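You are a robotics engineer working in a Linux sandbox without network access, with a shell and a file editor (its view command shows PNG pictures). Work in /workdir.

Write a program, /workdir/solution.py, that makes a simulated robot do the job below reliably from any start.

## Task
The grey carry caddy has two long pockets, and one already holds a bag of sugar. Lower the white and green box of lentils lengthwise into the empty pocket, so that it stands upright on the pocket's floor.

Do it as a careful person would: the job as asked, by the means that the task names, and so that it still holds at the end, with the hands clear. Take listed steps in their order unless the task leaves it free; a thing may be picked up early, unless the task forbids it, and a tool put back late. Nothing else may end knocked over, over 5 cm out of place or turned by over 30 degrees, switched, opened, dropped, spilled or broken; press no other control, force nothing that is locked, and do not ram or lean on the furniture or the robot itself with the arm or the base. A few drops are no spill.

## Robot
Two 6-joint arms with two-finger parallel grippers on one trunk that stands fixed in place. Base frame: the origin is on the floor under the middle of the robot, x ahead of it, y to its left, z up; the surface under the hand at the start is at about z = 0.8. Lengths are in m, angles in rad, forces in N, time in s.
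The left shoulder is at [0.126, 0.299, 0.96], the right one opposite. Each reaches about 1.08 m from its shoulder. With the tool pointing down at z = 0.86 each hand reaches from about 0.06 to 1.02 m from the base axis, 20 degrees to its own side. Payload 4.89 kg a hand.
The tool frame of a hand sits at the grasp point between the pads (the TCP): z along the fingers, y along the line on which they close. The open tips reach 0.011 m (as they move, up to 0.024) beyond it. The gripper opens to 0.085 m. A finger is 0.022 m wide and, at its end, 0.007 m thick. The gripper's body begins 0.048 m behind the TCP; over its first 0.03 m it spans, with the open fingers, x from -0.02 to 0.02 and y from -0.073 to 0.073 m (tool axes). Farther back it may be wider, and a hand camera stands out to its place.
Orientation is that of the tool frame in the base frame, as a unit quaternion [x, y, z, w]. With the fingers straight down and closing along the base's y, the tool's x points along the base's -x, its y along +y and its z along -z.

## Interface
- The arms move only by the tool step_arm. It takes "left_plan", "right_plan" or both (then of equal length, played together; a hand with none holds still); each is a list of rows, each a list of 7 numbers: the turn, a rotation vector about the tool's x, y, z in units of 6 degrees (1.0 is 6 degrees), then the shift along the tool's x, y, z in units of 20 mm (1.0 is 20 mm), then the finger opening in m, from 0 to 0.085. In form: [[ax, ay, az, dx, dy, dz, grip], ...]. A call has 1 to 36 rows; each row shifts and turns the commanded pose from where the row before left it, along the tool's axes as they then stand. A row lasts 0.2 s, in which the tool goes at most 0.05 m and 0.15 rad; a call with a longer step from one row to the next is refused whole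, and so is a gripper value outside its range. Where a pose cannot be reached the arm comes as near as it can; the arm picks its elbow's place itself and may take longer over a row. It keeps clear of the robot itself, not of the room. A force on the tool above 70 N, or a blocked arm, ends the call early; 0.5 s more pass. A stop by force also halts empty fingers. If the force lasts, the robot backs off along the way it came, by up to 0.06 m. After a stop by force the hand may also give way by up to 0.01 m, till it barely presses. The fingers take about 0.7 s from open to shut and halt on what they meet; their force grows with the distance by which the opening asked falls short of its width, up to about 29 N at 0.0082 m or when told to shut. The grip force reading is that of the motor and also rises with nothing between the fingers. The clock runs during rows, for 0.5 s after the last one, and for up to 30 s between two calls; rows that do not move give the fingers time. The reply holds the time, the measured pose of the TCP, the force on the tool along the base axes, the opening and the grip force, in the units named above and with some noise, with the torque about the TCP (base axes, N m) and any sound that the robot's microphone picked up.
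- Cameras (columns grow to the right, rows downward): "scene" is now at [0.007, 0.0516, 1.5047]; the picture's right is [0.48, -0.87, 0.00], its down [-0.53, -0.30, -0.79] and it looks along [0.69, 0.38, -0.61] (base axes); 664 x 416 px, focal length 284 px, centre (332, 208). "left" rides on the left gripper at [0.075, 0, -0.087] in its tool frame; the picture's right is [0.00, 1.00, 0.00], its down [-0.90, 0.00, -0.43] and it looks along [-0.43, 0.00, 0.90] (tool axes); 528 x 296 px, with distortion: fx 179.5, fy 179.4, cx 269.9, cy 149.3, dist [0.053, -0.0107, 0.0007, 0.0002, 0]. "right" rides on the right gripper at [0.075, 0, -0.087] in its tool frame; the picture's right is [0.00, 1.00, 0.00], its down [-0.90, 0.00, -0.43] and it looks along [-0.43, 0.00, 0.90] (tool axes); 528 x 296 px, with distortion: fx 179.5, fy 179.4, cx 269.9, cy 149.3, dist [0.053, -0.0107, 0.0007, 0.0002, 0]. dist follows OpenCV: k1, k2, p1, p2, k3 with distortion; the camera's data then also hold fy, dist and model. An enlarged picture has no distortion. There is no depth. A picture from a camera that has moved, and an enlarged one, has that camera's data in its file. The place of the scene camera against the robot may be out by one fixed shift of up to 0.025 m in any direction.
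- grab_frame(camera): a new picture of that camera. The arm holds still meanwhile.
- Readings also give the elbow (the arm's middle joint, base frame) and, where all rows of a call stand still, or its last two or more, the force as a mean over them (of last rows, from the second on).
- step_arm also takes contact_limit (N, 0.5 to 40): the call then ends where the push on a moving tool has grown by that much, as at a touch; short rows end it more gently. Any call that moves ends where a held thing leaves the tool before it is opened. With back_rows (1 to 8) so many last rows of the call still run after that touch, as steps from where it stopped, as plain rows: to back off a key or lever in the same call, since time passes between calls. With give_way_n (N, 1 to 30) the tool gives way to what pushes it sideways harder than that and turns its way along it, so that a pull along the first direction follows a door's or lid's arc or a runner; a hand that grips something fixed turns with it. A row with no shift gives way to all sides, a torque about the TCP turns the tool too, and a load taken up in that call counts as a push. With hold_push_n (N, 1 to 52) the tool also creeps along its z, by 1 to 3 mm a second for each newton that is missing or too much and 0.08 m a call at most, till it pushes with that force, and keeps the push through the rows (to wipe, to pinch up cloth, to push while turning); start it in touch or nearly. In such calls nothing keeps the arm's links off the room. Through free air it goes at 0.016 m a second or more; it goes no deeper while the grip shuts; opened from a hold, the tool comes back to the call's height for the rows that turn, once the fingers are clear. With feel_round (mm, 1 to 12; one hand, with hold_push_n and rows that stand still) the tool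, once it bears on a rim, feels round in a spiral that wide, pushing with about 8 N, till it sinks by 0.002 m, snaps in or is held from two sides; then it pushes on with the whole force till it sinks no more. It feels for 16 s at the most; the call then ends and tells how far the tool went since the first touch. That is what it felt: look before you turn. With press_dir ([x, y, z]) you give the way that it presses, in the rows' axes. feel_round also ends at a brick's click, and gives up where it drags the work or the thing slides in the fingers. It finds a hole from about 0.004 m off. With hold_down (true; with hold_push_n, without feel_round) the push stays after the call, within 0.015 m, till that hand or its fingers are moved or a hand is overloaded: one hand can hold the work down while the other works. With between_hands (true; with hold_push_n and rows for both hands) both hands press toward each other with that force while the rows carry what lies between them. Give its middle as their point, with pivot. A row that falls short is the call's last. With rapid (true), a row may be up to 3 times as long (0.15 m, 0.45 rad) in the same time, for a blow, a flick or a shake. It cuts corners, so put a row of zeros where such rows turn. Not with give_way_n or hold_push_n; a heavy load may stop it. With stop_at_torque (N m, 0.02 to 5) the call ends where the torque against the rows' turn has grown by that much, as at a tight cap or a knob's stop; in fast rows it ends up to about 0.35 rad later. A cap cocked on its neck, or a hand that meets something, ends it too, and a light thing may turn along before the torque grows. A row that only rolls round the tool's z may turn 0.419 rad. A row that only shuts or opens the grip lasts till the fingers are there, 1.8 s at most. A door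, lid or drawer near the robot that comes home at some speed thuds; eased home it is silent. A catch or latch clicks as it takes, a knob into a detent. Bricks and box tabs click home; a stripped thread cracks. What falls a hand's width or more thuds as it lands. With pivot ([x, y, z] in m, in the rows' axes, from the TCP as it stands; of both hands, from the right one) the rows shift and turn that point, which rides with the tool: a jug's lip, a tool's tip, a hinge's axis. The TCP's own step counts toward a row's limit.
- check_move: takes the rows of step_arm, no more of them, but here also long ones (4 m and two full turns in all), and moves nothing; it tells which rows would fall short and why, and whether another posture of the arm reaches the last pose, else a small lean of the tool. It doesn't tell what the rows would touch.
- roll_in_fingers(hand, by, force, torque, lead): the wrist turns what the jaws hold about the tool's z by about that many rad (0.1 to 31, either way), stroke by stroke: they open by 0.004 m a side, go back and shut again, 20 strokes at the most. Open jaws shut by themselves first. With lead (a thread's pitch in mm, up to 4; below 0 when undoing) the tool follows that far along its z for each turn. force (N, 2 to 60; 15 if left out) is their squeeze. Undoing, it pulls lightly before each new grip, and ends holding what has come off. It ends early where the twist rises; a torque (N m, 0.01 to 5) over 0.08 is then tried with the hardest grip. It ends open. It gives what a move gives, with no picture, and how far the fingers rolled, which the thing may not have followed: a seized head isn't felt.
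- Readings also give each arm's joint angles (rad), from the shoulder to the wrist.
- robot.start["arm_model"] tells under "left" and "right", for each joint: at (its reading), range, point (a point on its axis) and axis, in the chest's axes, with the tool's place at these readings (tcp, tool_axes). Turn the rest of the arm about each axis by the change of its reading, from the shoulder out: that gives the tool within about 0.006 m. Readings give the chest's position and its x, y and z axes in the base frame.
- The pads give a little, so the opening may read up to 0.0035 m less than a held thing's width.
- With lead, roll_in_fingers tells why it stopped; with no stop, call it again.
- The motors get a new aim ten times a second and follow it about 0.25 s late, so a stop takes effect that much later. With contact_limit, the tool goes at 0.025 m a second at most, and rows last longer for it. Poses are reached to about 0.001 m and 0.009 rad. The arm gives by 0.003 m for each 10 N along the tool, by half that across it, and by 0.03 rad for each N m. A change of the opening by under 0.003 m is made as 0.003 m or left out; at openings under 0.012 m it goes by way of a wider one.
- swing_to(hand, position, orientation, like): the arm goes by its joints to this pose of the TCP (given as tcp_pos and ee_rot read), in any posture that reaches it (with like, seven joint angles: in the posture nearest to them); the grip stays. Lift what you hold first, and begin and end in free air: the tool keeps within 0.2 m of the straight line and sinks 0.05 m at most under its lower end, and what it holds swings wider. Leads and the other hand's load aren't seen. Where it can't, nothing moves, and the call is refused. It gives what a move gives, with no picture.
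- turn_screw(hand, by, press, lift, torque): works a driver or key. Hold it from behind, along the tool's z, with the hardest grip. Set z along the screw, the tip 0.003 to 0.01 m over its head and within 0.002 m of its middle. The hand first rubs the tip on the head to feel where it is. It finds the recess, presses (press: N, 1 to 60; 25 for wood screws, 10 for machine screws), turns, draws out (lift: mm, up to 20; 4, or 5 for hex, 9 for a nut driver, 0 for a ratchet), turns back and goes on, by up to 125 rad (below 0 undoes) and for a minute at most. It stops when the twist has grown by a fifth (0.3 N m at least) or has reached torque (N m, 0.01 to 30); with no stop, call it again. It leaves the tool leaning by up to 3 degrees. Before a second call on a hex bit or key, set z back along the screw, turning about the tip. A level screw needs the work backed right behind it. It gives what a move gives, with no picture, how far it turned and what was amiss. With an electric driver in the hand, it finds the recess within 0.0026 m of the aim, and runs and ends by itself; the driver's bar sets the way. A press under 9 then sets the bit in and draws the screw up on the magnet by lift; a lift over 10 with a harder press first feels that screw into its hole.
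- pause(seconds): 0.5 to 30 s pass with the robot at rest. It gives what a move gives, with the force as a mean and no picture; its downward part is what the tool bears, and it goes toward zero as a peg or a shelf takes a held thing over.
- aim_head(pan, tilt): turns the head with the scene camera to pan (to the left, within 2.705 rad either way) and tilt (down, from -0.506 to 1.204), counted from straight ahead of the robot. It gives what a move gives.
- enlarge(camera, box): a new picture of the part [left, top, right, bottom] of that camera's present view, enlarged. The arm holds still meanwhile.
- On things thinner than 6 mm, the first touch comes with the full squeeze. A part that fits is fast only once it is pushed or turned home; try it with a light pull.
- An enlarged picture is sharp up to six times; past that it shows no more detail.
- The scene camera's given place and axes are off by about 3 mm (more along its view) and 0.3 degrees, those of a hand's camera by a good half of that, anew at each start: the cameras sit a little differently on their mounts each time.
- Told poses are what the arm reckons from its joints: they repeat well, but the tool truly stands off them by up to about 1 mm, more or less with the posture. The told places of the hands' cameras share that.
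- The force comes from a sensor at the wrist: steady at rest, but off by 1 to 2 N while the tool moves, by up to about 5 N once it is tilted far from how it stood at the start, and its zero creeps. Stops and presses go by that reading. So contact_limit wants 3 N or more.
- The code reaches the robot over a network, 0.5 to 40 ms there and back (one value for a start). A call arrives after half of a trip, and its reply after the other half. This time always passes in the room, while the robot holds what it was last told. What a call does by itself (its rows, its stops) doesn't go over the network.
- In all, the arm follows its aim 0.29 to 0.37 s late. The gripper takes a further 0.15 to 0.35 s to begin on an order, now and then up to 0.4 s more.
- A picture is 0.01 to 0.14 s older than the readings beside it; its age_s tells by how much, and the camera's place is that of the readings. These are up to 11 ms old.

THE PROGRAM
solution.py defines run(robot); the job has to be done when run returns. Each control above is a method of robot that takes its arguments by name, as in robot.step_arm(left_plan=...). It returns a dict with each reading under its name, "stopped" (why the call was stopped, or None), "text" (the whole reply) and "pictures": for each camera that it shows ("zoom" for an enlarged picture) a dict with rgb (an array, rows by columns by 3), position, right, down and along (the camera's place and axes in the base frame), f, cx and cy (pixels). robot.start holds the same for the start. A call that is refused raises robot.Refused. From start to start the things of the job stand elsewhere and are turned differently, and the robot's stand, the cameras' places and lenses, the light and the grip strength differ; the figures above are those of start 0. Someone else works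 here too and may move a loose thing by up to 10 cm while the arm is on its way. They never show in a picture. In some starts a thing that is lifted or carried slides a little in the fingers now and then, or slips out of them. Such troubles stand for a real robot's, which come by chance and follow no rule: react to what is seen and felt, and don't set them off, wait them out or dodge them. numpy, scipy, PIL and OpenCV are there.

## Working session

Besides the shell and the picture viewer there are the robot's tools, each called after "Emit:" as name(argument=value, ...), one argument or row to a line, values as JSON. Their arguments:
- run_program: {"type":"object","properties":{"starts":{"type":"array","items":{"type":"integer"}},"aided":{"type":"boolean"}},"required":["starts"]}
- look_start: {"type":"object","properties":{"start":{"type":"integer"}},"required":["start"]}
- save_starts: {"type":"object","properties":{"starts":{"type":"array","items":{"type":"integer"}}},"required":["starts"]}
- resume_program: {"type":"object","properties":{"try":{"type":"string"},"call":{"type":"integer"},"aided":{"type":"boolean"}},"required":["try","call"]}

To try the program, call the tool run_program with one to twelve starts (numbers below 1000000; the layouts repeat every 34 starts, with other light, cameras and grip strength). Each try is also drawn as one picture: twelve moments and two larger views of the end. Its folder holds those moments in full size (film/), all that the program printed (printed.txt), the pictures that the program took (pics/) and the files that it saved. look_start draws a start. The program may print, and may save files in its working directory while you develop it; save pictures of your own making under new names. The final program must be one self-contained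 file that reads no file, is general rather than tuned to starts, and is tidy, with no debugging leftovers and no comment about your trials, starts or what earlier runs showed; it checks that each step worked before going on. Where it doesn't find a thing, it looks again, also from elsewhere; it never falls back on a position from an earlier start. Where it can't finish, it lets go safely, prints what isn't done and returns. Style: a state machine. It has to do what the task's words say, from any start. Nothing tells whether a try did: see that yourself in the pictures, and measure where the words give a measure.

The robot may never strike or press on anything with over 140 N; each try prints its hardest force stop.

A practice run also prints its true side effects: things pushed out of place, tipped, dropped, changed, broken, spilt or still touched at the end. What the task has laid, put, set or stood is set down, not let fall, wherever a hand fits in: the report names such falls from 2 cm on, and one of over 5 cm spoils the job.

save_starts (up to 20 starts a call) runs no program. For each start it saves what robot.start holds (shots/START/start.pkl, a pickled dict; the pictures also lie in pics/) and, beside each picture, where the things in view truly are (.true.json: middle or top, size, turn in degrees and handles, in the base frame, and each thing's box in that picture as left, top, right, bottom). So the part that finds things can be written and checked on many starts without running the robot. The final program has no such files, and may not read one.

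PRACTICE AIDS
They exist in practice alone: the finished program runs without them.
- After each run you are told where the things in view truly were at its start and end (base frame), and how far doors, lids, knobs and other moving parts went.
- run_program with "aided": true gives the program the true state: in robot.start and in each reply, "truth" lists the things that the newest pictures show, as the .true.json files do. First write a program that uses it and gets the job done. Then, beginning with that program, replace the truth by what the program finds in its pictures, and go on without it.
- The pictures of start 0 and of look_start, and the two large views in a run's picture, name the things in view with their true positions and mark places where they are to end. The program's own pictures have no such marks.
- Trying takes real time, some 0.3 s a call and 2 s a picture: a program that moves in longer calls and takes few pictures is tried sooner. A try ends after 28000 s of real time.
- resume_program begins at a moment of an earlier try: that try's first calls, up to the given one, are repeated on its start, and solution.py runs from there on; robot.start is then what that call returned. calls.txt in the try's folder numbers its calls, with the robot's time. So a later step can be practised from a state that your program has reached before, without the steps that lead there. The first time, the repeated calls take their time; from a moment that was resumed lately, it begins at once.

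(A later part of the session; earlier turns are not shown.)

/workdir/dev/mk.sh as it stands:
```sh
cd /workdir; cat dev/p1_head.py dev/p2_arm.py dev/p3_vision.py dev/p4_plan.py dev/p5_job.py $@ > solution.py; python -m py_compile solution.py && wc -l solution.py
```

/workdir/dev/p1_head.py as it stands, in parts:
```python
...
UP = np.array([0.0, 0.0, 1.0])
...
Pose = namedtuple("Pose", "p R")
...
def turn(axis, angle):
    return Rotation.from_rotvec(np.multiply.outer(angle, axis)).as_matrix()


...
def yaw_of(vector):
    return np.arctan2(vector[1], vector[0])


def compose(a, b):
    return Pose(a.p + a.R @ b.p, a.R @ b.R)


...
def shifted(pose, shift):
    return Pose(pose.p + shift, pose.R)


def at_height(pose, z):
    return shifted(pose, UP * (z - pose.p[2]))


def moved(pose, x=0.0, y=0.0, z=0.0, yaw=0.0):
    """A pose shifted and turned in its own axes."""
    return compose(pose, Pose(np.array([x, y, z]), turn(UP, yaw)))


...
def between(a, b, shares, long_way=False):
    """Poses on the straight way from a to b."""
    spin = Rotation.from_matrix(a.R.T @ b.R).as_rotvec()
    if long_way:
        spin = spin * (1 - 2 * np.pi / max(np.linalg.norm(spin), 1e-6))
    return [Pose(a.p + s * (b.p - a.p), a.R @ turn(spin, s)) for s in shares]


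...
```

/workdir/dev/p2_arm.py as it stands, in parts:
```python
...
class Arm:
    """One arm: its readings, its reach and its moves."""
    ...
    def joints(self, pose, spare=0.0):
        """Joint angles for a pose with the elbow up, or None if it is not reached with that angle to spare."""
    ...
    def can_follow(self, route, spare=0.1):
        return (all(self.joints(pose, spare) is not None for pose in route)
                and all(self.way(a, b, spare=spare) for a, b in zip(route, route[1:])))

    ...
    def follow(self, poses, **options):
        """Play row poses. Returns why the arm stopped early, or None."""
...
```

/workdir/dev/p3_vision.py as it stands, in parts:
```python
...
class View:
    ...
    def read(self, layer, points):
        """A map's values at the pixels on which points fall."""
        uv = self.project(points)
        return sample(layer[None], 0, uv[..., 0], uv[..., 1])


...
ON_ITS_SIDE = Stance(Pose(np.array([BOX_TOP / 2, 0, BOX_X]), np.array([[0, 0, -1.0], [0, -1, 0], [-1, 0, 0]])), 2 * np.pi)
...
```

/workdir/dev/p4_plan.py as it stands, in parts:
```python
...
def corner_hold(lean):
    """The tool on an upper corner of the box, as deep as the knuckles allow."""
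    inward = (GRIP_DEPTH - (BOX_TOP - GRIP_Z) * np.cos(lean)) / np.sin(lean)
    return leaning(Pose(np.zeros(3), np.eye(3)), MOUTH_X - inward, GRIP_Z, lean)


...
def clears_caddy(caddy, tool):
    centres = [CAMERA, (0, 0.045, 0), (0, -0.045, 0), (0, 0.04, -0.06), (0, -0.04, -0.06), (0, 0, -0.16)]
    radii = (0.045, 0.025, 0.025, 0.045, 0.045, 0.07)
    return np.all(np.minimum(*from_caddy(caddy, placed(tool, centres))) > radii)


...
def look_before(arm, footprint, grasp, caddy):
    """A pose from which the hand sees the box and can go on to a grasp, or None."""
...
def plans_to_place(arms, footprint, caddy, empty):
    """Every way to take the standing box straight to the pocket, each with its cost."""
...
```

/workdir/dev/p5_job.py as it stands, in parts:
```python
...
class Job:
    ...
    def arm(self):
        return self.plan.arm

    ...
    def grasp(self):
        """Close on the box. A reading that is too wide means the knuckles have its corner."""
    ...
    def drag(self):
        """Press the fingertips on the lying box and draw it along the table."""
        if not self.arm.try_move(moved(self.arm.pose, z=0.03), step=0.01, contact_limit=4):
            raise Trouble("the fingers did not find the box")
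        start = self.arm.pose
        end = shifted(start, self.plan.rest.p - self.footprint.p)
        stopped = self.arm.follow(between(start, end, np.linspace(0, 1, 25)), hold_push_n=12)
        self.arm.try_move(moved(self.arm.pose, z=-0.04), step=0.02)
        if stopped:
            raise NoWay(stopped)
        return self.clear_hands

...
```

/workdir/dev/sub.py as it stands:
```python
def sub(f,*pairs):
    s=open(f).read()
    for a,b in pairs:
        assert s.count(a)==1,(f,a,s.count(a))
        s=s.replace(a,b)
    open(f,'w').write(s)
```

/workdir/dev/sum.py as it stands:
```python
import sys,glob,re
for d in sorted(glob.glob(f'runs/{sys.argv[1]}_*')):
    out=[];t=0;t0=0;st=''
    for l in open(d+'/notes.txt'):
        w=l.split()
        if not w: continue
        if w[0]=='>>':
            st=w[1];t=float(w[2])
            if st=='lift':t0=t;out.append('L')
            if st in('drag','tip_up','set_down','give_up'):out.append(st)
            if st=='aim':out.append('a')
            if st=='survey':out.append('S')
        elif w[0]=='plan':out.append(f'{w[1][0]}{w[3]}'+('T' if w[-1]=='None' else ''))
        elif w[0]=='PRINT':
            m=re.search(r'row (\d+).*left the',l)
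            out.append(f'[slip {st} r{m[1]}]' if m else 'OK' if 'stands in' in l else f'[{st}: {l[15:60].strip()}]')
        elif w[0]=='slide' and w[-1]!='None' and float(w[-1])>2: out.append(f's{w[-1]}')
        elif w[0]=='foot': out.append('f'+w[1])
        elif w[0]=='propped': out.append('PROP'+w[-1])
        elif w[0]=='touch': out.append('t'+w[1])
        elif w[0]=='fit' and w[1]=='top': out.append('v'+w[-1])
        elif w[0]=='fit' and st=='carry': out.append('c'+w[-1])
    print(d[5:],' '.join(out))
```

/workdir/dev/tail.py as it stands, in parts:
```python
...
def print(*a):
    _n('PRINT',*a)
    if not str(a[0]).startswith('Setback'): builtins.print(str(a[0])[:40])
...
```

```bash
cd /workdir; cat runs/023_start1/notes.txt
```

```text
touch None box [0.503, -0.179, 0.824] yaw 110.0 tcp [ 0.5756 -0.2035  0.8578] toolyaw -160 F [ 0.3 -0.5  1. ]
clock: 128.0
left_tcp_pos: [0.6201, -0.1545, 0.852]
left_ee_rot: [-0.179, 0.984, 0.015, 0.005]
left_force: [-4.2, -2.3, 12.0]
left_wrist_torque: [0.3, 0.22, 0.15]
left_opening: 0.0848
left_finger_force: 0.1
left_joint angles: [0.639, 0.881, 0.0, 1.042, 1.908, 1.599, 0.998]
left_elbow: [0.3192, 0.2192, 1.23]
right_tcp_pos: [0.24, -0.6606, 1.349]
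right_ee_rot: [0.388, 0.92, -0.02, 0.047]
right_force: [-1.0, -0.7, 0.3]
right_wrist_torque: [0.11, -0.13, 0.02]
right_opening: 0.0852
right_finger_force: 0.0
right_joint angles: [-1.443, -0.419, 0.0, 1.353, 1.016, 1.51, -0.644]
right_elbow: [0.045, -0.
dragged None box [0.544, -0.155, 0.824] yaw 109.0 tcp [ 0.6201 -0.1545  0.852 ] toolyaw -159 F [-4.2 -2.3 12. ]
up None box [0.544, -0.155, 0.824] yaw 109.0 tcp [ 0.6205 -0.1542  0.8865] toolyaw -159 F [ 0.6 -0.2 -0.8]
risen None box [0.544, -0.155, 0.824] yaw 109.0 tcp [ 0.621  -0.1541  1.1301] toolyaw -159 F [-0.1 -0.1  0.3]
```

```bash
cd /workdir; cat > /tmp/e1.py <<'EOF'
import sys
sys.path.insert(0,'dev')
from sub import sub
sub('dev/p5_job.py',
("self.arm.follow(between(start, end, np.linspace(0, 1, 25)), hold_push_n=12)","self.arm.follow([start] * 5 + between(start, end, np.linspace(0, 1, 25)), hold_push_n=20)"))
EOF
python /tmp/e1.py; echo "SEED=0;KINDS=['back'];SHARE=(0,1)" > dev/x3cfg.py; sh dev/mk.sh dev/tail.py dev/x3cfg.py dev/x3.py
```

```text
1274 solution.py
```

Emit:
run_program(
  starts=[0,1,3,4,6,12],
  aided=true,
)

```text
start 0: the program ran to its end; ended at 181 s after 86 calls; force stops 0; side effects: none; picture: runs/024_start0/film.png
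truly, at the start (base frame, m): lentils box middle [0.404, 0.346, 0.885], turned 99.0 degrees; bag of sugar middle [0.432, 0.7, 0.873], turned -90.0 degrees; carry caddy middle [0.49, 0.7, 0.905], turned -90.0 degrees; sponge middle [0.65, 0.47, 0.816]; cutlery drawer middle [0.561, 0.35, 0.685], slid to 0.0 (shut 0.0, open 0.33); trivet middle [0.735, 0.34, 0.809], turned -90.0 degrees; steel pan lid middle [0.76, 0.668, 0.817], turned -90.0 degrees; tumbler middle [0.68, -0.065, 0.846], turned -90.0 degrees
truly, at the end (base frame, m): lentils box middle [0.563, 0.613, 0.889], turned 90.0 degrees; sponge middle [0.65, 0.47, 0.816]
truly, parts that move: cutlery drawer slides from 0 (shut) to 330 (open) mm: 0 at the start, 0 to 0 on the way, 0 at the end; kitchen timer dial turns from 0 (shut) to 355 (open) degrees: 0 at the start, 0 to 0 on the way, 0 at the end; small plate knob turns from 0 (shut) to -250 (open) degrees: -0 at the start, -0 to -0 on the way, -0 at the end
The box of lentils stands in the pocket.

start 1: the program ran to its end; ended at 231 s after 102 calls; force stops 0; side effects: none; picture: runs/024_start1/film.png
truly, at the start (base frame, m): lentils box middle [0.578, -0.189, 0.885], turned 36.0 degrees; cereal bowl middle [0.644, -0.459, 0.834], turned -135.0 degrees; tumbler middle [0.506, -0.527, 0.846], turned -135.0 degrees; trivet middle [0.831, -0.279, 0.809], turned -135.0 degrees; kitchen timer dial middle [0.594, -0.622, 0.848], turned to 0.0 degrees (shut 0.0, open 355.0); lid middle [0.764, -0.622, 0.859], turned -45.0 degrees; kitchen timer middle [0.594, -0.622, 0.817], turned -135.0 degrees; bag of sugar middle [0.871, 0.19, 0.873], turned -135.0 degrees; food box middle [0.764, -0.622, 0.83], turned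 -45.0 degrees; sponge middle [0.863, -0.127, 0.816]; cutlery drawer middle [0.715, -0.149, 0.685], slid to 0.0 (shut 0.0, open 0.33); carry caddy middle [0.912, 0.149, 0.905], turned -135.0 degrees; pasta bowl middle [0.976, -0.467, 0.822], turned -135.0 degrees
truly, at the end (base frame, m): lentils box middle [0.902, 0.035, 0.889], turned -135.0 degrees; sponge middle [0.863, -0.127, 0.816]
truly, parts that move: kitchen timer dial turns from 0 (shut) to 355 (open) degrees: 0 at the start, 0 to 0 on the way, 0 at the end; cutlery drawer slides from 0 (shut) to 330 (open) mm: 0 at the start, 0 to 0 on the way, 0 at the end; small plate knob turns from 0 (shut) to -250 (open) degrees: -0 at the start, -0 to -0 on the way, -0 at the end
The box of lentils stands in the pocket.

start 3: the program ran to its end; ended at 190 s after 88 calls; force stops 0; side effects: none; picture: runs/024_start3/film.png
truly, at the start (base frame, m): lentils box middle [0.485, -0.247, 0.885], turned -138.0 degrees; cereal bowl middle [0.644, -0.459, 0.834], turned -135.0 degrees; tumbler middle [0.506, -0.527, 0.846], turned -135.0 degrees; bag of sugar middle [0.871, 0.19, 0.873], turned -135.0 degrees; kitchen timer dial middle [0.594, -0.622, 0.848], turned to 0.0 degrees (shut 0.0, open 355.0); trivet middle [0.831, -0.279, 0.809], turned -135.0 degrees; carry caddy middle [0.912, 0.149, 0.905], turned -135.0 degrees; kitchen timer middle [0.594, -0.622, 0.817], turned -135.0 degrees; lid middle [0.764, -0.622, 0.859], turned -45.0 degrees
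truly, at the end (base frame, m): lentils box middle [0.901, 0.041, 0.889], turned -134.0 degrees; sponge middle [0.863, -0.127, 0.816]
truly, parts that move: kitchen timer dial turns from 0 (shut) to 355 (open) degrees: 0 at the start, 0 to 0 on the way, 0 at the end; cutlery drawer slides from 0 (shut) to 330 (open) mm: 0 at the start, 0 to 0 on the way, 0 at the end; small plate knob turns from 0 (shut) to -250 (open) degrees: -0 at the start, -0 to -0 on the way, -0 at the end
The box of lentils stands in the pocket.

start 4: the program ran to its end; ended at 279 s after 139 calls; force stops 0; side effects: none; picture: runs/024_start4/film.png
truly, at the start (base frame, m): lentils box middle [0.561, -0.17, 0.885], turned -164.0 degrees; cereal bowl middle [0.643, -0.46, 0.834], turned -135.0 degrees; bag of sugar middle [0.871, 0.19, 0.873], turned -135.0 degrees; tumbler middle [0.506, -0.527, 0.846], turned -135.0 degrees; carry caddy middle [0.912, 0.148, 0.905], turned -135.0 degrees; trivet middle [0.831, -0.279, 0.809], turned -135.0 degrees; kitchen timer dial middle [0.594, -0.622, 0.848], turned to 0.0 degrees (shut 0.0, open 355.0); lid middle [0.764, -0.622, 0.859], turned -45.0 degrees; kitchen timer middle [0.594, -0.622, 0.817], turned -135.0 degrees; food box middle [0.764, -0.622, 0.83], turned -45.0 degrees; pasta bowl middle [0.976, -0.467, 0.822], turned -135.0 degrees; sponge middle [0.863, -0.127, 0.816]
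truly, at the end (base frame, m): lentils box middle [0.897, 0.033, 0.889], turned -135.0 degrees; sponge middle [0.863, -0.127, 0.816]
truly, parts that move: kitchen timer dial turns from 0 (shut) to 355 (open) degrees: 0 at the start, 0 to 0 on the way, 0 at the end; cutlery drawer slides from 0 (shut) to 330 (open) mm: 0 at the start, 0 to 0 on the way, 0 at the end; small plate knob turns from 0 (shut) to -250 (open) degrees: -0 at the start, -0 to -0 on the way, -0 at the end
The box of lentils stands in the pocket.

start 6: the program ran to its end; ended at 435 s after 201 calls; force stops 0; side effects: sponge tipped; sponge was pushed out of place; picture: runs/024_start6/film.png
truly, at the start (base frame, m): lentils box middle [0.587, -0.068, 0.885], turned -115.0 degrees; cereal bowl middle [0.679, -0.424, 0.834], turned -135.0 degrees; trivet middle [0.866, -0.244, 0.809], turned -135.0 degrees; sponge middle [0.898, -0.092, 0.816]; tumbler middle [0.541, -0.491, 0.846], turned -135.0 degrees; cutlery drawer middle [0.75, -0.113, 0.685], slid to 0.0 (shut 0.0, open 0.33); bag of sugar middle [0.906, 0.225, 0.873], turned -135.0 degrees; kitchen timer dial middle [0.629, -0.587, 0.848], turned to 0.0 degrees (shut 0.0, open 355.0); lid middle [0.799, -0.587, 0.859], turned -45.0 degrees; kitchen timer middle [0.629, -0.587, 0.817], turned -135.0 degrees; carry caddy middle [0.947, 0.184, 0.905], turned -135.0 degrees; food box middle [0.799, -0.587, 0.83], turned -45.0 degrees
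truly, at the end (base frame, m): lentils box middle [0.933, 0.071, 0.889], turned -135.0 degrees; sponge middle [0.857, -0.109, 0.84]
truly, parts that move: cutlery drawer slides from 0 (shut) to 330 (open) mm: 0 at the start, 0 to 0 on the way, 0 at the end; kitchen timer dial turns from 0 (shut) to 355 (open) degrees: 0 at the start, 0 to 0 on the way, 0 at the end; small plate knob turns from 0 (shut) to -250 (open) degrees: -0 at the start, -0 to -0 on the way, -0 at the end
The box of lentils stands in the pocket.

start 12: the program ran to its end; ended at 194 s after 88 calls; force stops 0; side effects: sponge tipped; sponge was pushed out of place; picture: runs/024_start12/film.png
truly, at the start (base frame, m): lentils box middle [0.711, 0.048, 0.885], turned -1.0 degrees; bag of sugar middle [0.871, 0.261, 0.873], turned -135.0 degrees; carry caddy middle [0.912, 0.219, 0.905], turned -135.0 degrees; cereal bowl middle [0.644, -0.389, 0.834], turned -135.0 degrees; trivet middle [0.831, -0.208, 0.809], turned -135.0 degrees; sponge middle [0.863, -0.056, 0.816]; cutlery drawer middle [0.715, -0.078, 0.685], slid to 0.0 (shut 0.0, open 0.33); tumbler middle [0.506, -0.456, 0.846], turned -135.0 degrees
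truly, at the end (base frame, m): lentils box middle [0.901, 0.108, 0.889], turned 45.0 degrees; sponge middle [0.838, -0.068, 0.833]
truly, parts that move: cutlery drawer slides from 0 (shut) to 330 (open) mm: 0 at the start, 0 to 0 on the way, 0 at the end; small plate knob turns from 0 (shut) to -250 (open) degrees: -0 at the start, -0 to -0 on the way, -0 at the end; kitchen timer dial turns from 0 (shut) to 355 (open) degrees: 0 at the start, 0 to 0 on the way, 0 at the end
The box of lentils stands in the pocket.
```

```bash
cd /workdir; python dev/sum.py 024; python - <<'EOF'
import pickle
for n in (6,12):
    L=pickle.load(open(f'runs/024_start{n}/log.pkl','rb'))
    last=None
    for l in L:
        s=l['truth'].get('sponge'); b=l['truth'].get('lentils box')
        cur=(s and s['centre'],b and (b['centre'],b['tilt']))
        if s and cur!=last: print(n,l['tag'],cur)
        if s: last=cur
EOF
```

```text
024_start0 S l50 a [grasp: ----] S l90T a PROP5 drag S l40T a tip_up S l50 a L c0.38 t1.1 v0.46 OK
024_start1 S r50 a [grasp: ----] S l90T a PROP2 drag S l90T a PROP2 drag S l45T a tip_up S r50 a L c0.37 t0.8 v0.4 OK
024_start12 S l50 a [grasp: ----] S r90T a PROP13 drag S r40T a tip_up S r45 a L c0.45 t0.1 v0.37 OK
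024_start3 S r40 a [grasp: ----] S l90T a PROP1 drag S l40T a tip_up S r50 a L c0.41 t0.4 v0.42 OK
024_start4 S r50 a [slip grasp r5] S r45 a [grasp: ----] S r90T a drag S r40T a tip_up S r50 a L [slip carry r7] S r50 a L [slip carry r7] S r50 a L c0.35 t0.1 v0.35 OK
024_start6 S r50 a [slip grasp r6] S r50 a [slip grasp r4] S r50 a [grasp: ----] S r90T a PROP13 drag S r40T a [approach: the hand met something on its way to the box.] S l90T a drag S r40T a tip_up S r50 a L [slip lift r10] S r50 a L [slip lift r8] S r50 a L [slip lift r6] S r50 a L c0.42 s6.0 [lower: the box slipped from the fingers.] S r50 v0.31 OK
6 inspect ([0.898, -0.092, 0.816], ([0.587, -0.068, 0.885], 0))
6 grasp ([0.898, -0.092, 0.816], ([0.589, -0.068, 0.885], 0))
6 approach ([0.898, -0.092, 0.816], ([0.596, -0.072, 0.885], 0))
6 grasp ([0.898, -0.092, 0.816], ([0.598, -0.073, 0.885], 0))
6 approach ([0.898, -0.092, 0.816], ([0.586, -0.093, 0.885], 0))
6 grasp ([0.898, -0.092, 0.816], ([0.587, -0.094, 0.885], 0))
6 inspect ([0.896, -0.091, 0.819], ([0.814, -0.096, 0.843], 77))
6 approach ([0.857, -0.109, 0.84], ([0.507, -0.223, 0.824], 90))
6 aim ([0.857, -0.109, 0.84], ([0.6, -0.209, 0.824], 90))
6 approach ([0.857, -0.109, 0.84], ([0.482, -0.251, 0.824], 90))
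6 grasp ([0.857, -0.109, 0.84], ([0.481, -0.251, 0.885], 0))
6 grasp ([0.857, -0.109, 0.84], ([0.484, -0.252, 0.885], 0))
6 carry ([0.857, -0.109, 0.84], ([0.802, -0.057, 1.045], 0))
6 lower ([0.857, -0.109, 0.84], ([0.931, 0.068, 1.035], 5))
6 verify ([0.857, -0.109, 0.84], ([0.933, 0.071, 0.889], 0))
12 inspect ([0.863, -0.056, 0.816], ([0.711, 0.048, 0.885], 0))
12 grasp ([0.863, -0.056, 0.816], ([0.711, 0.05, 0.885], 0))
12 inspect ([0.862, -0.054, 0.82], ([0.791, -0.09, 0.847], 81))
12 aim ([0.838, -0.068, 0.833], ([0.505, -0.091, 0.824], 90))
12 grasp ([0.838, -0.068, 0.833], ([0.501, -0.086, 0.885], 0))
12 carry ([0.838, -0.068, 0.833], ([0.77, -0.022, 1.044], 0))
12 lower ([0.838, -0.068, 0.833], ([0.901, 0.109, 1.044], 0))
12 verify ([0.838, -0.068, 0.833], ([0.901, 0.108, 0.889], 0))
```

```bash
cd /workdir; echo "SEED=0;KINDS=['side'];SHARE=(0,0.7)" > dev/x3cfg.py; sh dev/mk.sh dev/tail.py dev/x3cfg.py dev/x3.py
```

```text
1274 solution.py
```

Emit:
run_program(
  starts=[0,1,3,8,20],
  aided=true,
)

```text
start 0: the program ran to its end; ended at 625 s after 273 calls; force stops 0; side effects: lentil box tipped; lentil box was dropped, not set down; picture: runs/025_start0/film.png
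truly, at the start (base frame, m): lentils box middle [0.404, 0.346, 0.885], turned 99.0 degrees; bag of sugar middle [0.432, 0.7, 0.873], turned -90.0 degrees; carry caddy middle [0.49, 0.7, 0.905], turned -90.0 degrees; sponge middle [0.65, 0.47, 0.816]; cutlery drawer middle [0.561, 0.35, 0.685], slid to 0.0 (shut 0.0, open 0.33); trivet middle [0.735, 0.34, 0.809], turned -90.0 degrees; steel pan lid middle [0.76, 0.668, 0.817], turned -90.0 degrees; tumbler middle [0.68, -0.065, 0.846], turned -90.0 degrees
truly, at the end (base frame, m): caddy top [0.549, 0.7, 0.804], turned -90.0 degrees; sponge middle [0.65, 0.469, 0.816]
truly, parts that move: cutlery drawer slides from 0 (shut) to 330 (open) mm: 0 at the start, 0 to 0 on the way, 0 at the end; small plate knob turns from 0 (shut) to -250 (open) degrees: -0 at the start, -0 to -0 on the way, -0 at the end; kitchen timer dial turns from 0 (shut) to 355 (open) degrees: 0 at the start, 0 to 0 on the way, 0 at the end
Not done: the box of lentils is not stan

start 1: the program ran to its end; ended at 109 s after 58 calls; force stops 0; side effects: lentil box tipped; picture: runs/025_start1/film.png
truly, at the start (base frame, m): lentils box middle [0.578, -0.189, 0.885], turned 36.0 degrees; cereal bowl middle [0.644, -0.459, 0.834], turned -135.0 degrees; tumbler middle [0.506, -0.527, 0.846], turned -135.0 degrees; trivet middle [0.831, -0.279, 0.809], turned -135.0 degrees; kitchen timer dial middle [0.594, -0.622, 0.848], turned to 0.0 degrees (shut 0.0, open 355.0); lid middle [0.764, -0.622, 0.859], turned -45.0 degrees; kitchen timer middle [0.594, -0.622, 0.817], turned -135.0 degrees; bag of sugar middle [0.871, 0.19, 0.873], turned -135.0 degrees; food box middle [0.764, -0.622, 0.83],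 turned -45.0 degrees; sponge middle [0.863, -0.127, 0.816]; cutlery drawer middle [0.715, -0.149, 0.685], slid to 0.0 (shut 0.0, open 0.33); carry caddy middle [0.912, 0.149, 0.905], turned -135.0 degrees; pasta bowl middle [0.976, -0.467, 0.822], turned -135.0 degrees
truly, at the end (base frame, m): lentils box middle [0.699, -0.151, 0.857], turned -163.0 degrees; caddy top [0.954, 0.107, 0.804], turned -135.0 degrees
truly, parts that move: kitchen timer dial turns from 0 (shut) to 355 (open) degrees: 0 at the start, 0 to 0 on the way, 0 at the end; cutlery drawer slides from 0 (shut) to 330 (open) mm: 0 at the start, 0 to 0 on the way, 0 at the end
Not done: the box of lentils is not stan

start 3: the program ran to its end; ended at 132 s after 69 calls; force stops 0; side effects: none; picture: runs/025_start3/film.png
truly, at the start (base frame, m): lentils box middle [0.485, -0.247, 0.885], turned -138.0 degrees; cereal bowl middle [0.644, -0.459, 0.834], turned -135.0 degrees; tumbler middle [0.506, -0.527, 0.846], turned -135.0 degrees; bag of sugar middle [0.871, 0.19, 0.873], turned -135.0 degrees; kitchen timer dial middle [0.594, -0.622, 0.848], turned to 0.0 degrees (shut 0.0, open 355.0); trivet middle [0.831, -0.279, 0.809], turned -135.0 degrees; carry caddy middle [0.912, 0.149, 0.905], turned -135.0 degrees; kitchen timer middle [0.594, -0.622, 0.817], turned -135.0 degrees; lid middle [0.764, -0.622, 0.859], turned -45.0 degrees
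truly, at the end (base frame, m): lentils box middle [0.902, 0.037, 0.889], turned -136.0 degrees; sponge middle [0.863, -0.127, 0.816]
truly, parts that move: kitchen timer dial turns from 0 (shut) to 355 (open) degrees: 0 at the start, 0 to 0 on the way, 0 at the end; cutlery drawer slides from 0 (shut) to 330 (open) mm: 0 at the start, 0 to 0 on the way, 0 at the end; small plate knob turns from 0 (shut) to -250 (open) degrees: -0 at the start, -0 to -0 on the way, -0 at the end
The box of lentils stands in the pocket.

start 8: the program ran to its end; ended at 113 s after 58 calls; force stops 0; side effects: lentil box tipped; picture: runs/025_start8/film.png
truly, at the start (base frame, m): lentils box middle [0.455, -0.081, 0.885], turned -42.0 degrees; bag of sugar middle [0.835, 0.225, 0.873], turned -135.0 degrees; carry caddy middle [0.877, 0.184, 0.905], turned -135.0 degrees; cereal bowl middle [0.608, -0.424, 0.834], turned -135.0 degrees; trivet middle [0.795, -0.244, 0.809], turned -135.0 degrees; tumbler middle [0.47, -0.491, 0.846], turned -135.0 degrees; sponge middle [0.827, -0.092, 0.816]; cutlery drawer middle [0.679, -0.114, 0.685], slid to 0.0 (shut 0.0, open 0.33)
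truly, at the end (base frame, m): lentils box middle [0.608, -0.006, 0.857], turned -171.0 degrees; caddy top [0.918, 0.142, 0.804], turned -135.0 degrees
truly, parts that move: cutlery drawer slides from 0 (shut) to 330 (open) mm: 0 at the start, 0 to 0 on the way, 0 at the end
Not done: the box of lentils is not stan

start 20: the program ran to its end; ended at 266 s after 121 calls; force stops 0; side effects: none; picture: runs/025_start20/film.png
truly, at the start (base frame, m): lentils box middle [0.593, -0.189, 0.885], turned 14.0 degrees; cereal bowl middle [0.679, -0.424, 0.834], turned -135.0 degrees; tumbler middle [0.541, -0.491, 0.846], turned -135.0 degrees; trivet middle [0.866, -0.244, 0.809], turned -135.0 degrees; bag of sugar middle [0.906, 0.225, 0.873], turned -135.0 degrees; kitchen timer dial middle [0.629, -0.587, 0.848], turned to 0.0 degrees (shut 0.0, open 355.0); kitchen timer middle [0.629, -0.587, 0.817], turned -135.0 degrees; sponge middle [0.898, -0.092, 0.816]; cutlery drawer middle [0.75, -0.113, 0.685], slid to 0.0 (shut 0.0, open 0.33); lid middle [0.799, -0.587, 0.859], turned -45.0 degrees; carry caddy middle [0.947, 0.184, 0.905], turned -135.0 degrees; food box middle [0.799, -0.587, 0.83], turned -45.0 degrees
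truly, at the end (base frame, m): lentils box middle [0.934, 0.074, 0.889], turned -135.0 degrees; sponge middle [0.898, -0.092, 0.816]
truly, parts that move: kitchen timer dial turns from 0 (shut) to 355 (open) degrees: 0 at the start, 0 to 0 on the way, 0 at the end; cutlery drawer slides from 0 (shut) to 330 (open) mm: 0 at the start, 0 to 0 on the way, 0 at the end; small plate knob turns from 0 (shut) to -250 (open) degrees: -0 at the start, -0 to -0 on the way, -0 at the end
The box of lentils stands in the pocket.
```

```bash
cd /workdir; python dev/sum.py 025; grep -h -A3 'FRESH\|SETUP' runs/025*/notes.txt | grep 'truth\|SETUP' | cut -c1-80
```

```text
025_start0 S l50 a [grasp: ----] S l90T a PROP8 drag S l40T a tip_up S l40T v0.22 [verify: the box is not seen standing in the pocket.] S l40T a [approach: the left hand fell short of [0.301 0.408 0.96] S l40T v0.22 [verify: the box is not seen standing in the pocket.] S l40T a [approach: the left hand fell short of [0.301 0.41  0.96] S l40T v0.22 [verify: the box is not seen standing in the pocket.] S l40T a [approach: the left hand fell short of [0.3   0.399 0.96] S l40T v0.23 [verify: the box is not seen standing in the pocket.] S l40T a l40T a [choose: no arm can take the box to the pocket.] S l40T v0.22 [verify: the box is not seen standing in the pocket.] S l40T a [approach: the left hand fell short of [0.3   0.412 0.96] S l40T v0.22 [verify: the box is not seen standing in the pocket.] S l40T a l40T a [choose: no arm can take the box to the pocket.] S l40T v0.22 [verify: the box is not seen standing in the pocket.] S l40T a l40T a [choose: no arm can take the box to the pocket.] S l40T v0.21 [verify: the box is not seen standing in the pocket.] S l40T a [approach: the left hand fell short of [0.3   0.405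 0.96] S l40T v0.23 [verify: the box is not seen standing in the pocket.] S l40T a l40T a [choose: no arm can take the box to the pocket.] S l40T v0.23 [verify: the box is not seen standing in the pocket.] S l40T a [approach: the left hand fell short of [0.299 0.367 0.96] S l40T v0.22 [verify: the box is not seen standing in the pocket.] S l40T a l40T a [choose: no arm can take the box to the pocket.] S l40T v0.22 [verify: the box is not seen standing in the pocket.] S l40T a l40T a [choose: no arm can take the box to the pocket.] S l40T v0.22 [verify: the box is not seen standing in the pocket.] give_up [give_up: the box of lentils is not standing in the ca]
025_start1 S r50 a [grasp: ----] S [choose: no arm can take the box to the pocket.] S [choose: no arm can take the box to the pocket.] S [choose: no arm can take the box to the pocket.] S [choose: no arm can take the box to the pocket.] S [choose: no arm can take the box to the pocket.] S [choose: no arm can take the box to the pocket.] S [choose: no arm can take the box to the pocket.] S [choose: no arm can take the box to the pocket.] S give_up [give_up: the box of lentils is not standing in the ca]
025_start20 S r50 a [slip grasp r5] S r50 a [slip grasp r4] S r50 a [grasp: ----] S l90T a PROP2 drag S r40T a tip_up S r50 a L s2.9 c0.42 s6.0 t1.3 v0.31 OK
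025_start3 S r40 a [grasp: ----] S r60T a L set_down t2.6 r50 a L c0.4 t-0.0 v0.44 OK
025_start8 S l50 a [grasp: ----] S [choose: no arm can take the box to the pocket.] S [choose: no arm can take the box to the pocket.] S [choose: no arm can take the box to the pocket.] S [choose: no arm can take the box to the pocket.] S [choose: no arm can take the box to the pocket.] S [choose: no arm can take the box to the pocket.] S [choose: no arm can take the box to the pocket.] S [choose: no arm can take the box to the pocket.] S give_up [give_up: the box of lentils is not standing in the ca]
SETUP side 0.51
   truth [0.609, 0.332, 0.837] 103.0 81 [0.8, 0.874] op 0.0848 F [-0.1  1.2 -0.4
   truth [0.609, 0.332, 0.837] 103.0 81 [0.8, 0.874] op 0.0852 F [ 0.3 -0.8  0.2
SETUP side 0.03
   truth [0.699, -0.151, 0.857] -163.0 90 [0.8, 0.915] op 0.0852 F [-0.5  0.8  1
   truth [0.699, -0.151, 0.857] -163.0 90 [0.8, 0.915] op 0.0852 F [-1.  -0.5 -0
SETUP side 0.36
SETUP side 0.11
SETUP side 0.13
   truth [0.74, -0.089, 0.824] -92.0 90 [0.8, 0.848] op 0.0853 F [ 0.  -0.5  0.7
   truth [0.74, -0.089, 0.824] -92.0 90 [0.8, 0.848] op 0.0848 F [ 0.1  0.2 -0.6
SETUP side 0.04
   truth [0.604, -0.173, 0.857] 38.0 90 [0.8, 0.915] op 0.0851 F [-0.3  0.3  0.4
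   truth [0.604, -0.173, 0.857] 38.0 90 [0.8, 0.915] op 0.0851 F [ 0.5  0.2 -0.5
SETUP side 0.17
   truth [0.608, -0.006, 0.857] -171.0 90 [0.8, 0.915] op 0.0851 F [ 0.1 -0.4 -0
   truth [0.608, -0.006, 0.857] -171.0 90 [0.8, 0.915] op 0.0851 F [0.4 0.  0.5]
```

```bash
cd /workdir; sed -n '/FRESH/,$p' runs/025_start0/notes.txt | cut -c1-150 | head -60
```

```text
PRINT FRESH.. -----
>> survey 44.4 None
   truth [0.609, 0.332, 0.837] 103.0 81 [0.8, 0.874] op 0.0848 F [-0.1  1.2 -0.4] [0.4705 0.3312 1.3504]
   truth [0.609, 0.332, 0.837] 103.0 81 [0.8, 0.874] op 0.0852 F [ 0.3 -0.8  0.2] [ 0.471  -0.3297  1.3513]
   fit caddy U (0.4908,0.6986,0.8000,90.0) 0.57
   fit box U (0.4479,0.7705,0.8000,83.4) 0.16
   fit box B (0.6103,0.3371,0.8000,-162.2) 0.72
   fit box S (0.5872,0.3112,0.8000,-179.2) 0.39
>> inspect 50.2 None
   truth [0.609, 0.332, 0.837] 103.0 81 [0.8, 0.874] op 0.0848 F [0.6 1.5 0.2] [0.4907 0.4088 1.2207]
   fit caddy U (0.4914,0.7017,0.8000,89.7) 0.59
>> choose 61.7 None
   plan left lean 90 (0.5294,0.3110,0.8225,-90.0) rest (0.4472,0.1585,0.8000,-162.2) caddy None
>> aim 61.7 left op 0.0848
   truth [0.609, 0.332, 0.837] 103.0 81 [0.8, 0.874] op 0.0848 F [0.  0.3 0.2] [0.6105 0.337  1.1405]
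   fit box B (0.6074,0.3354,0.8000,-166.1) 0.55
>> approach 69.3 left op 0.0848
   truth [0.609, 0.332, 0.837] 103.0 81 [0.8, 0.874] op 0.0848 F [ 0.7  0.4 -0.1] [0.6076 0.3356 0.9691]
   fit box B (0.6075,0.3368,0.8000,-164.6) 0.47
   propped [ 4. -1.  4.] 8
>> drag 78.0 left op 0.0848
   stopped stopped in row 5 (left hand): the force on the tool changed by as much as was asked; the commanded pose now lies on the row's line, as far 
>> clear_hands 88.1 left op 0.0848
>> survey 90.3 left op 0.0848
   truth [0.383, 0.151, 0.824] 100.0 90 [0.8, 0.848] op 0.0848 F [-0.2  0.5  0.1] [0.4705 0.3295 1.3499]
   truth [0.383, 0.151, 0.824] 100.0 90 [0.8, 0.848] op 0.0852 F [-0.2 -0.1  0.5] [ 0.4702 -0.3293  1.3504]
   fit box U (0.4483,0.7697,0.8000,83.4) 0.17
   fit box B (0.3884,0.1503,0.8000,-170.7) 0.93
   fit box S (0.3837,0.1430,0.8000,-170.4) 0.44
>> choose 99.0 left op 0.0848
   plan left lean 40 (0.3045,0.1366,0.8225,-90.0) rest (0.3884,0.1503,0.8000,-260.7) caddy None
>> aim 99.0 left op 0.0848
   truth [0.383, 0.151, 0.824] 100.0 90 [0.8, 0.848] op 0.0848 F [-0.9  1.4  0.2] [0.3764 0.2228 1.1405]
   fit box B (0.3836,0.1513,0.8000,-169.7) 0.61
>> approach 109.0 left op 0.0848
   truth [0.383, 0.151, 0.824] 100.0 90 [0.8, 0.848] op 0.0848 F [0.  0.3 0.1] [0.5211 0.1751 0.9128]
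   fit box B (0.3839,0.1524,0.8000,-170.6) 0.53
>> tip_up 118.3 left op 0.052
>> clear_hands 132.1 left op 0.022
>> survey 135.6 left op 0.0848
   truth [0.275, 0.238, 0.024] 133.0 90 [0.0, 0.048] op 0.0848 F [-0.3  0.  -0.2] [0.4714 0.3295 1.3501]
   truth [0.275, 0.238, 0.024] 133.0 90 [0.0, 0.048] op 0.0852 F [-0.4 -0.5  0.3] [ 0.4716 -0.3297  1.3522]
   fit box U (0.5246,0.7679,0.8000,89.4) 0.15
   fit box B (1.0083,0.3532,0.8000,-223.2) 0.24
   fit box S (0.4244,0.6984,0.8000,-91.8) 0.29
>> choose 142.2 left op 0.0848
   plan left lean 40 (0.3000,0.1360,0.8225,-90.0) rest (0.3836,0.1513,0.8000,-259.6) caddy None
>> verify 142.2 left op 0.0848
   truth [0.275, 0.238, 0.024] 133.0 90 [0.0, 0.048] op 0.0848 F [1.  0.2 0.4] [0.4886 0.4121 1.2203]
   fit caddy U (0.4915,0.7014,0.8000,89.8) 0.58
   fit top U (0.6846,0.6902,0.8040,-234.5) 0.22
PRINT Setback: the box is not seen standing in the pocket.
>> clear_hands 152.3 left op 0.0848
>> survey 152.3 left op 0.0848
   truth [0.275, 0.238, 0.024] 133.0 90 [0.0, 0.048] op 0.0848 F [ 0.4  0.7 -0.6] [0.3997 0.2202 1.3492]
   truth [0.275, 0.238, 0.024] 133.0 90 [0.0, 0.048] op 0.0852 F [-0.4 -0.9  0.1] [ 0.3985 -0.2194  1.3507]
   fit box U (0.3071,0.1621,0.8000,88.7) 0.25
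   fit box B (0.2458,0.3990,0.8000,-181.5) 0.4
   fit box S (0.3062,0.2892,0.8000,-90.9) 0.53
>> choose 159.7 left op 0.0848
```

View /workdir/runs/025_start0/film.png

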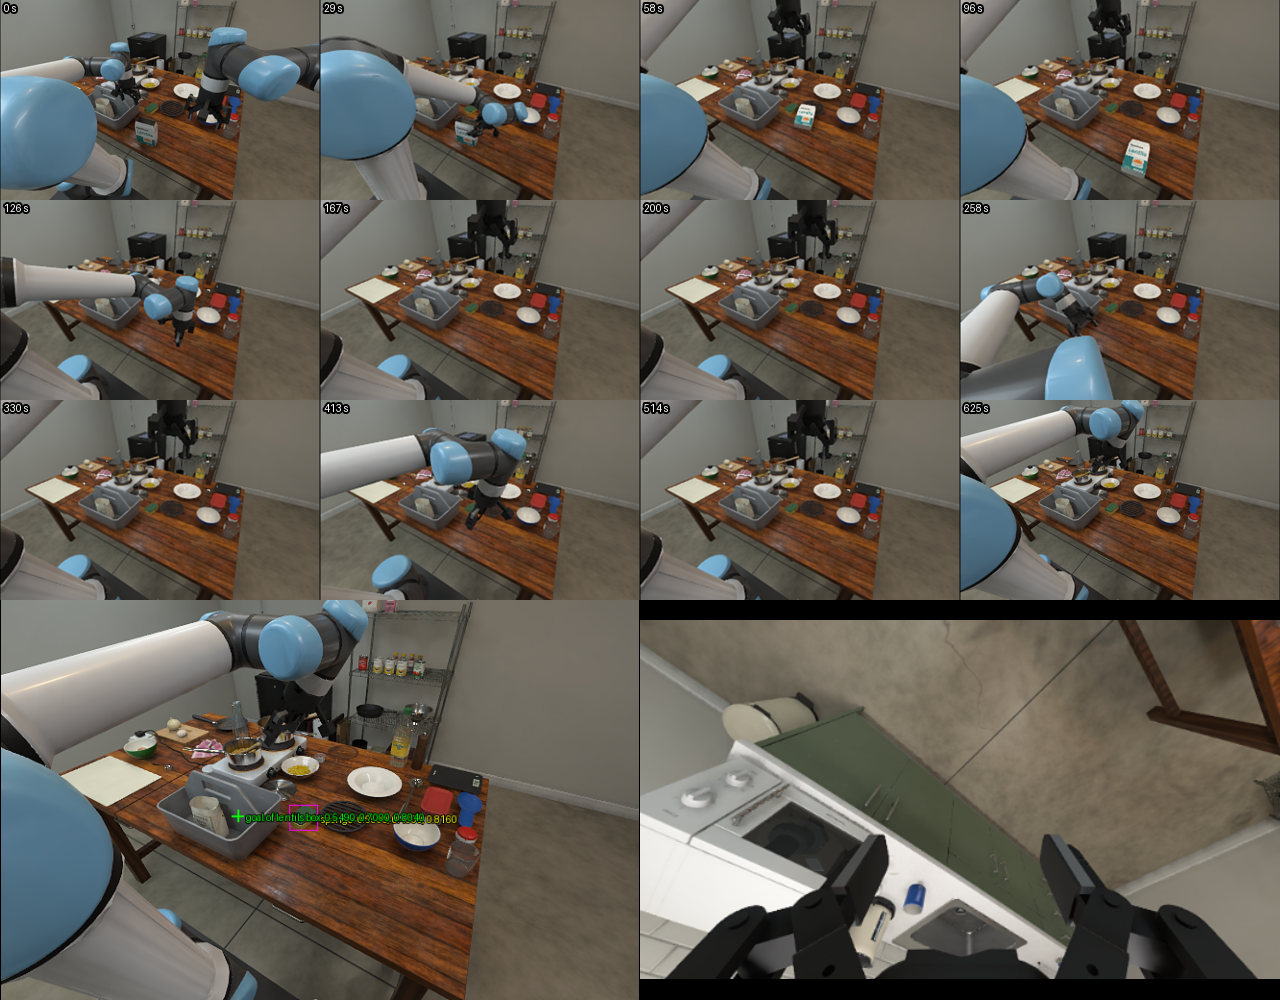

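```bash
cd /workdir; grep -h 'fit' runs/025_start1/notes.txt | sed -n '7,16p'; cat dev/t12.py | head -40; cat dev/t16.py | head -30; head -20 dev/lib.py
```

```text
   fit box U (0.5739,-0.1882,0.8000,38.8) 0.36
   fit caddy U (0.9086,0.1474,0.8000,45.0) 0.76
   fit box U (0.7310,-0.1419,0.8000,19.7) 0.27
   fit box B (0.6548,-0.5225,0.8000,-110.7) 0.29
   fit box S (0.6995,-0.1521,0.8000,-161.7) 0.91
   fit caddy U (0.9106,0.1459,0.8000,44.3) 0.58
   fit box U (0.6694,-0.1585,0.8000,18.8) 0.45
   fit box B (0.9897,-0.4527,0.8000,53.0) 0.26
   fit box S (0.7005,-0.1525,0.8000,-162.8) 1.09
   fit box U (0.6684,-0.1578,0.8000,17.8) 0.43
from lib import *
exec(open('dev/p4_plan.py').read())
r=pickle.load(open('shots/0/start.pkl','rb'));arms=[Arm(None,n,r) for n in('left','right')]
print(np.linalg.det(ON_ITS_SIDE.rest.R),np.linalg.det(ON_ITS_BACK.rest.R),arms[0].range,arms[0].hand)
Ly=pickle.load(open('dev/layouts.pkl','rb'))
def show(p): return f"{p.arm.name} lean {np.degrees(np.arccos(-p.hold.R[2,2])):.0f} yaw {np.degrees(yaw_of(p.box.R[:,1]))-90:.0f}"
for s,(b,c,T) in Ly.items():
    c=c or dict(centre=[.91,.15],yaw=-135)
    box=Pose(*frame(b));cad=Pose(*frame(c));empty=cad.R[:,1]*np.sign(cad.R[0,1]);t=time.time()
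    P=sorted(plans_to_place(arms,box,cad,empty),key=lambda x:x[0])
    if P: print(s,len(P),round(P[0][0],2),show(P[0][1]),round(time.time()-t,1))
    else:
        P=sorted(plans_to_turn(arms,box,UPRIGHT,cad,empty),key=lambda x:x[0]);print(s,'TURN',len(P),P and show(P[0][1]),round(time.time()-t,1))
import sys,pickle,glob,time,re
src=''.join(open(f'dev/{p}').read() for p in ('p1_head.py','p2_arm.py','p3_vision.py','p4_plan.py'))
exec(src)
def V(l): 
    tcp=Pose(*l['tcp']);return View(l['pic'],[placed(tcp,p) for p in gripper_parts(l['opening'])])
st=pickle.load(open('shots/1/start.pkl','rb'))
arms=[Arm(None,n,st) for n in('left','right')]
ims=[]
for r in sys.argv[1:]:
    L=[l for l in pickle.load(open(f'runs/{r}/log.pkl','rb')) if l['tag']=='survey']
    notes=open(f'runs/{r}/notes.txt').read()
    k=2*notes.split('-----')[0].count('>> survey') if '-----' in notes else 0
    vs=[V(l) for l in L[k:k+2]]
    caddy=search(CADDY,UPRIGHT,vs,(.3,-.9),(1.2,1)).pose;fit=search(BOX,ON_ITS_BACK,vs,(.22,-.8),(1.05,.9));fp=fit.pose
    t=time.time();tm=TableMap(vs,fp)
    a=list(plans_to_tip(arms,fp,caddy,tm));b=list(plans_to_drag(arms,fp,caddy,tm))
    print(r,round(fit.score,2),fp.p.round(2),'tip',min([c for c,_ in a],default=None),'drag',b and (round(b[0][0],2),b[0][1].rest.p.round(2),len(b)),round(time.time()-t,1))
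    im=np.dstack([tm.layers[0]*200,tm.layers[0]*200,tm.layers[0]*200+tm.layers[1]*200]).astype(np.uint8)
    im=cv2.resize(im,None,fx=3,fy=3,interpolation=0)
    for p,c in [(fp,(255,0,0))]+([(b[0][1].rest,(0,160,0))] if b else []):
        q=((placed(p,[(-.085,-.055,0),(.085,-.055,0),(.085,.055,0),(-.085,.055,0)])-tm.CORNER)*300)[:,1::-1].astype(np.int32)
        cv2.polylines(im,[q],False,c,2)
    ims.append(im[::-1,::-1][40:340,100:500])
while len(ims)%4: ims.append(ims[0]*0)
cv2.imwrite('pics/a.png',np.vstack([np.hstack(ims[i:i+4]) for i in range(0,len(ims),4)]))
from data import *
import time
exec(open('dev/p1_head.py').read()+open('dev/p2_arm.py').read()+open('dev/p3_vision.py').read())
def mkview(l,held=None):
    tcp=Pose(*l['tcp'])
    return View(l['pic'],[p@tcp.R.T+tcp.p for p in gripper_parts(l['opening'])]+([] if held is None else [held]))
def err(fit,t,period=np.pi,dy=0):
    return np.round([*(fit.pose.p[:2]-t['centre'][:2])*1000,np.degrees(wrap(yaw_of(fit.pose.R[:,0])-np.radians(t['yaw']+dy),period))],1).tolist()
def overlay(l,v,items,S=1):
    pic=l['pic'];im=pic['rgb'][:,:,::-1].copy()
    if 'dist' in pic: im=cv2.undistort(im,np.array([[v.f,0,v.cx],[0,v.f,v.cy],[0,0,1]]),np.array(pic['dist']))
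    im[v.seen==0]=im[v.seen==0]//2+np.array([60,0,60],np.uint8)
    im=cv2.resize(im,None,fx=S,fy=S,interpolation=cv2.INTER_CUBIC)
    for shape,pose in items:
        Ln=shape.lines;eye=pose.R.T@(v.origin-pose.p)
        a=((eye-Ln[:,:3])*Ln[:,6:9]).sum(1)>0;b=((eye-Ln[:,:3])*Ln[:,9:12]).sum(1)>0
        w=(a^b)+(a&b)*Ln[:,12]
        for p in (v.project(Ln[w>0,:3]@pose.R.T+pose.p)+.5)*S-.5:
            if np.abs(p).max()<5000: cv2.circle(im,tuple(np.round(p*4).astype(int)),3,(0,255,0),-1,cv2.LINE_AA,2)
    return im
```

```bash
cd /workdir; cat > dev/t18.py <<'EOF'
import sys,pickle,time
exec(''.join(open(f'dev/{p}').read() for p in ('p1_head.py','p2_arm.py','p3_vision.py','p4_plan.py')))
st=pickle.load(open('shots/1/start.pkl','rb'))
arms=[Arm(None,n,st) for n in('left','right')]
caddy=Pose(np.array([.9106,.1459,.8]),turn(UP,np.radians(44.3)));empty=-caddy.R[:,1]
fp=Pose(np.array([.6995,-.1521,.8]),turn(UP,np.radians(-161.7)))
for yaw in (0,.6,-.6,1.2,-1.2):
    print(yaw,[any(plans_to_place(arms,moved(fp,yaw=yaw+off),caddy,empty)) for off in (-.1,.1)])
box=compose(fp,ON_ITS_SIDE.rest)
for arm in arms:
  for lean in np.radians([50,60,70,80]):
    hold=corner_hold(lean);grasp=compose(box,hold);ready=moved(grasp,z=-.1)
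    rest=Pose(fp.p,turn(UP,yaw_of(box.R[:,1])-np.pi/2));down=compose(rest,hold)
    route=[grasp, at_height(grasp, down.p[2] + 0.05), shifted(down, UP * 0.05), down, moved(down, z=-0.08)]
    print(arm.name,round(lean,2),grasp.p.round(2),grasp.R[:,2].round(2),clears_caddy(caddy,grasp),clears_caddy(caddy,ready),arm.joints(grasp),arm.joints(ready,.1) is not None,look_before(arm,fp,grasp,caddy) is not None,[arm.joints(p,.1) is not None for p in route],arm.can_follow(route))
EOF
python dev/t18.py
```

```text
0 [True, True]
0.6 [True, True]
-0.6 [True, True]
1.2 [True, True]
-1.2 [True, True]
left 0.87 [ 0.75 -0.14  0.89] [-0.61 -0.2  -0.77] True True None False False [False, False, True, True, True] False
left 1.05 [ 0.75 -0.14  0.89] [-0.47 -0.16 -0.87] True True None False False [False, False, True, True, True] False
left 1.22 [ 0.75 -0.14  0.89] [-0.32 -0.11 -0.94] True True None False False [False, False, True, True, True] False
left 1.4 [ 0.75 -0.14  0.88] [-0.16 -0.05 -0.98] True True None False False [False, False, True, True, True] False
right 0.87 [ 0.75 -0.14  0.89] [-0.61 -0.2  -0.77] True True None False False [False, False, True, True, True] False
right 1.05 [ 0.75 -0.14  0.89] [-0.47 -0.16 -0.87] True True [ 0.22641889  1.10075379  0.47862586  1.05765316  1.61723425 -0.08057788] False False [True, False, True, True, True] False
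right 1.22 [ 0.75 -0.14  0.89] [-0.32 -0.11 -0.94] True True [ 0.22208569  0.92358931  0.82408791  1.40013267  1.60403177 -0.09147479] False False [True, True, True, True, True] True
right 1.4 [ 0.75 -0.14  0.88] [-0.16 -0.05 -0.98] True True [ 0.21699711  0.80222026  1.0752812   1.70386444  1.58854745 -0.1008531 ] True True [True, True, True, True, True] True
```

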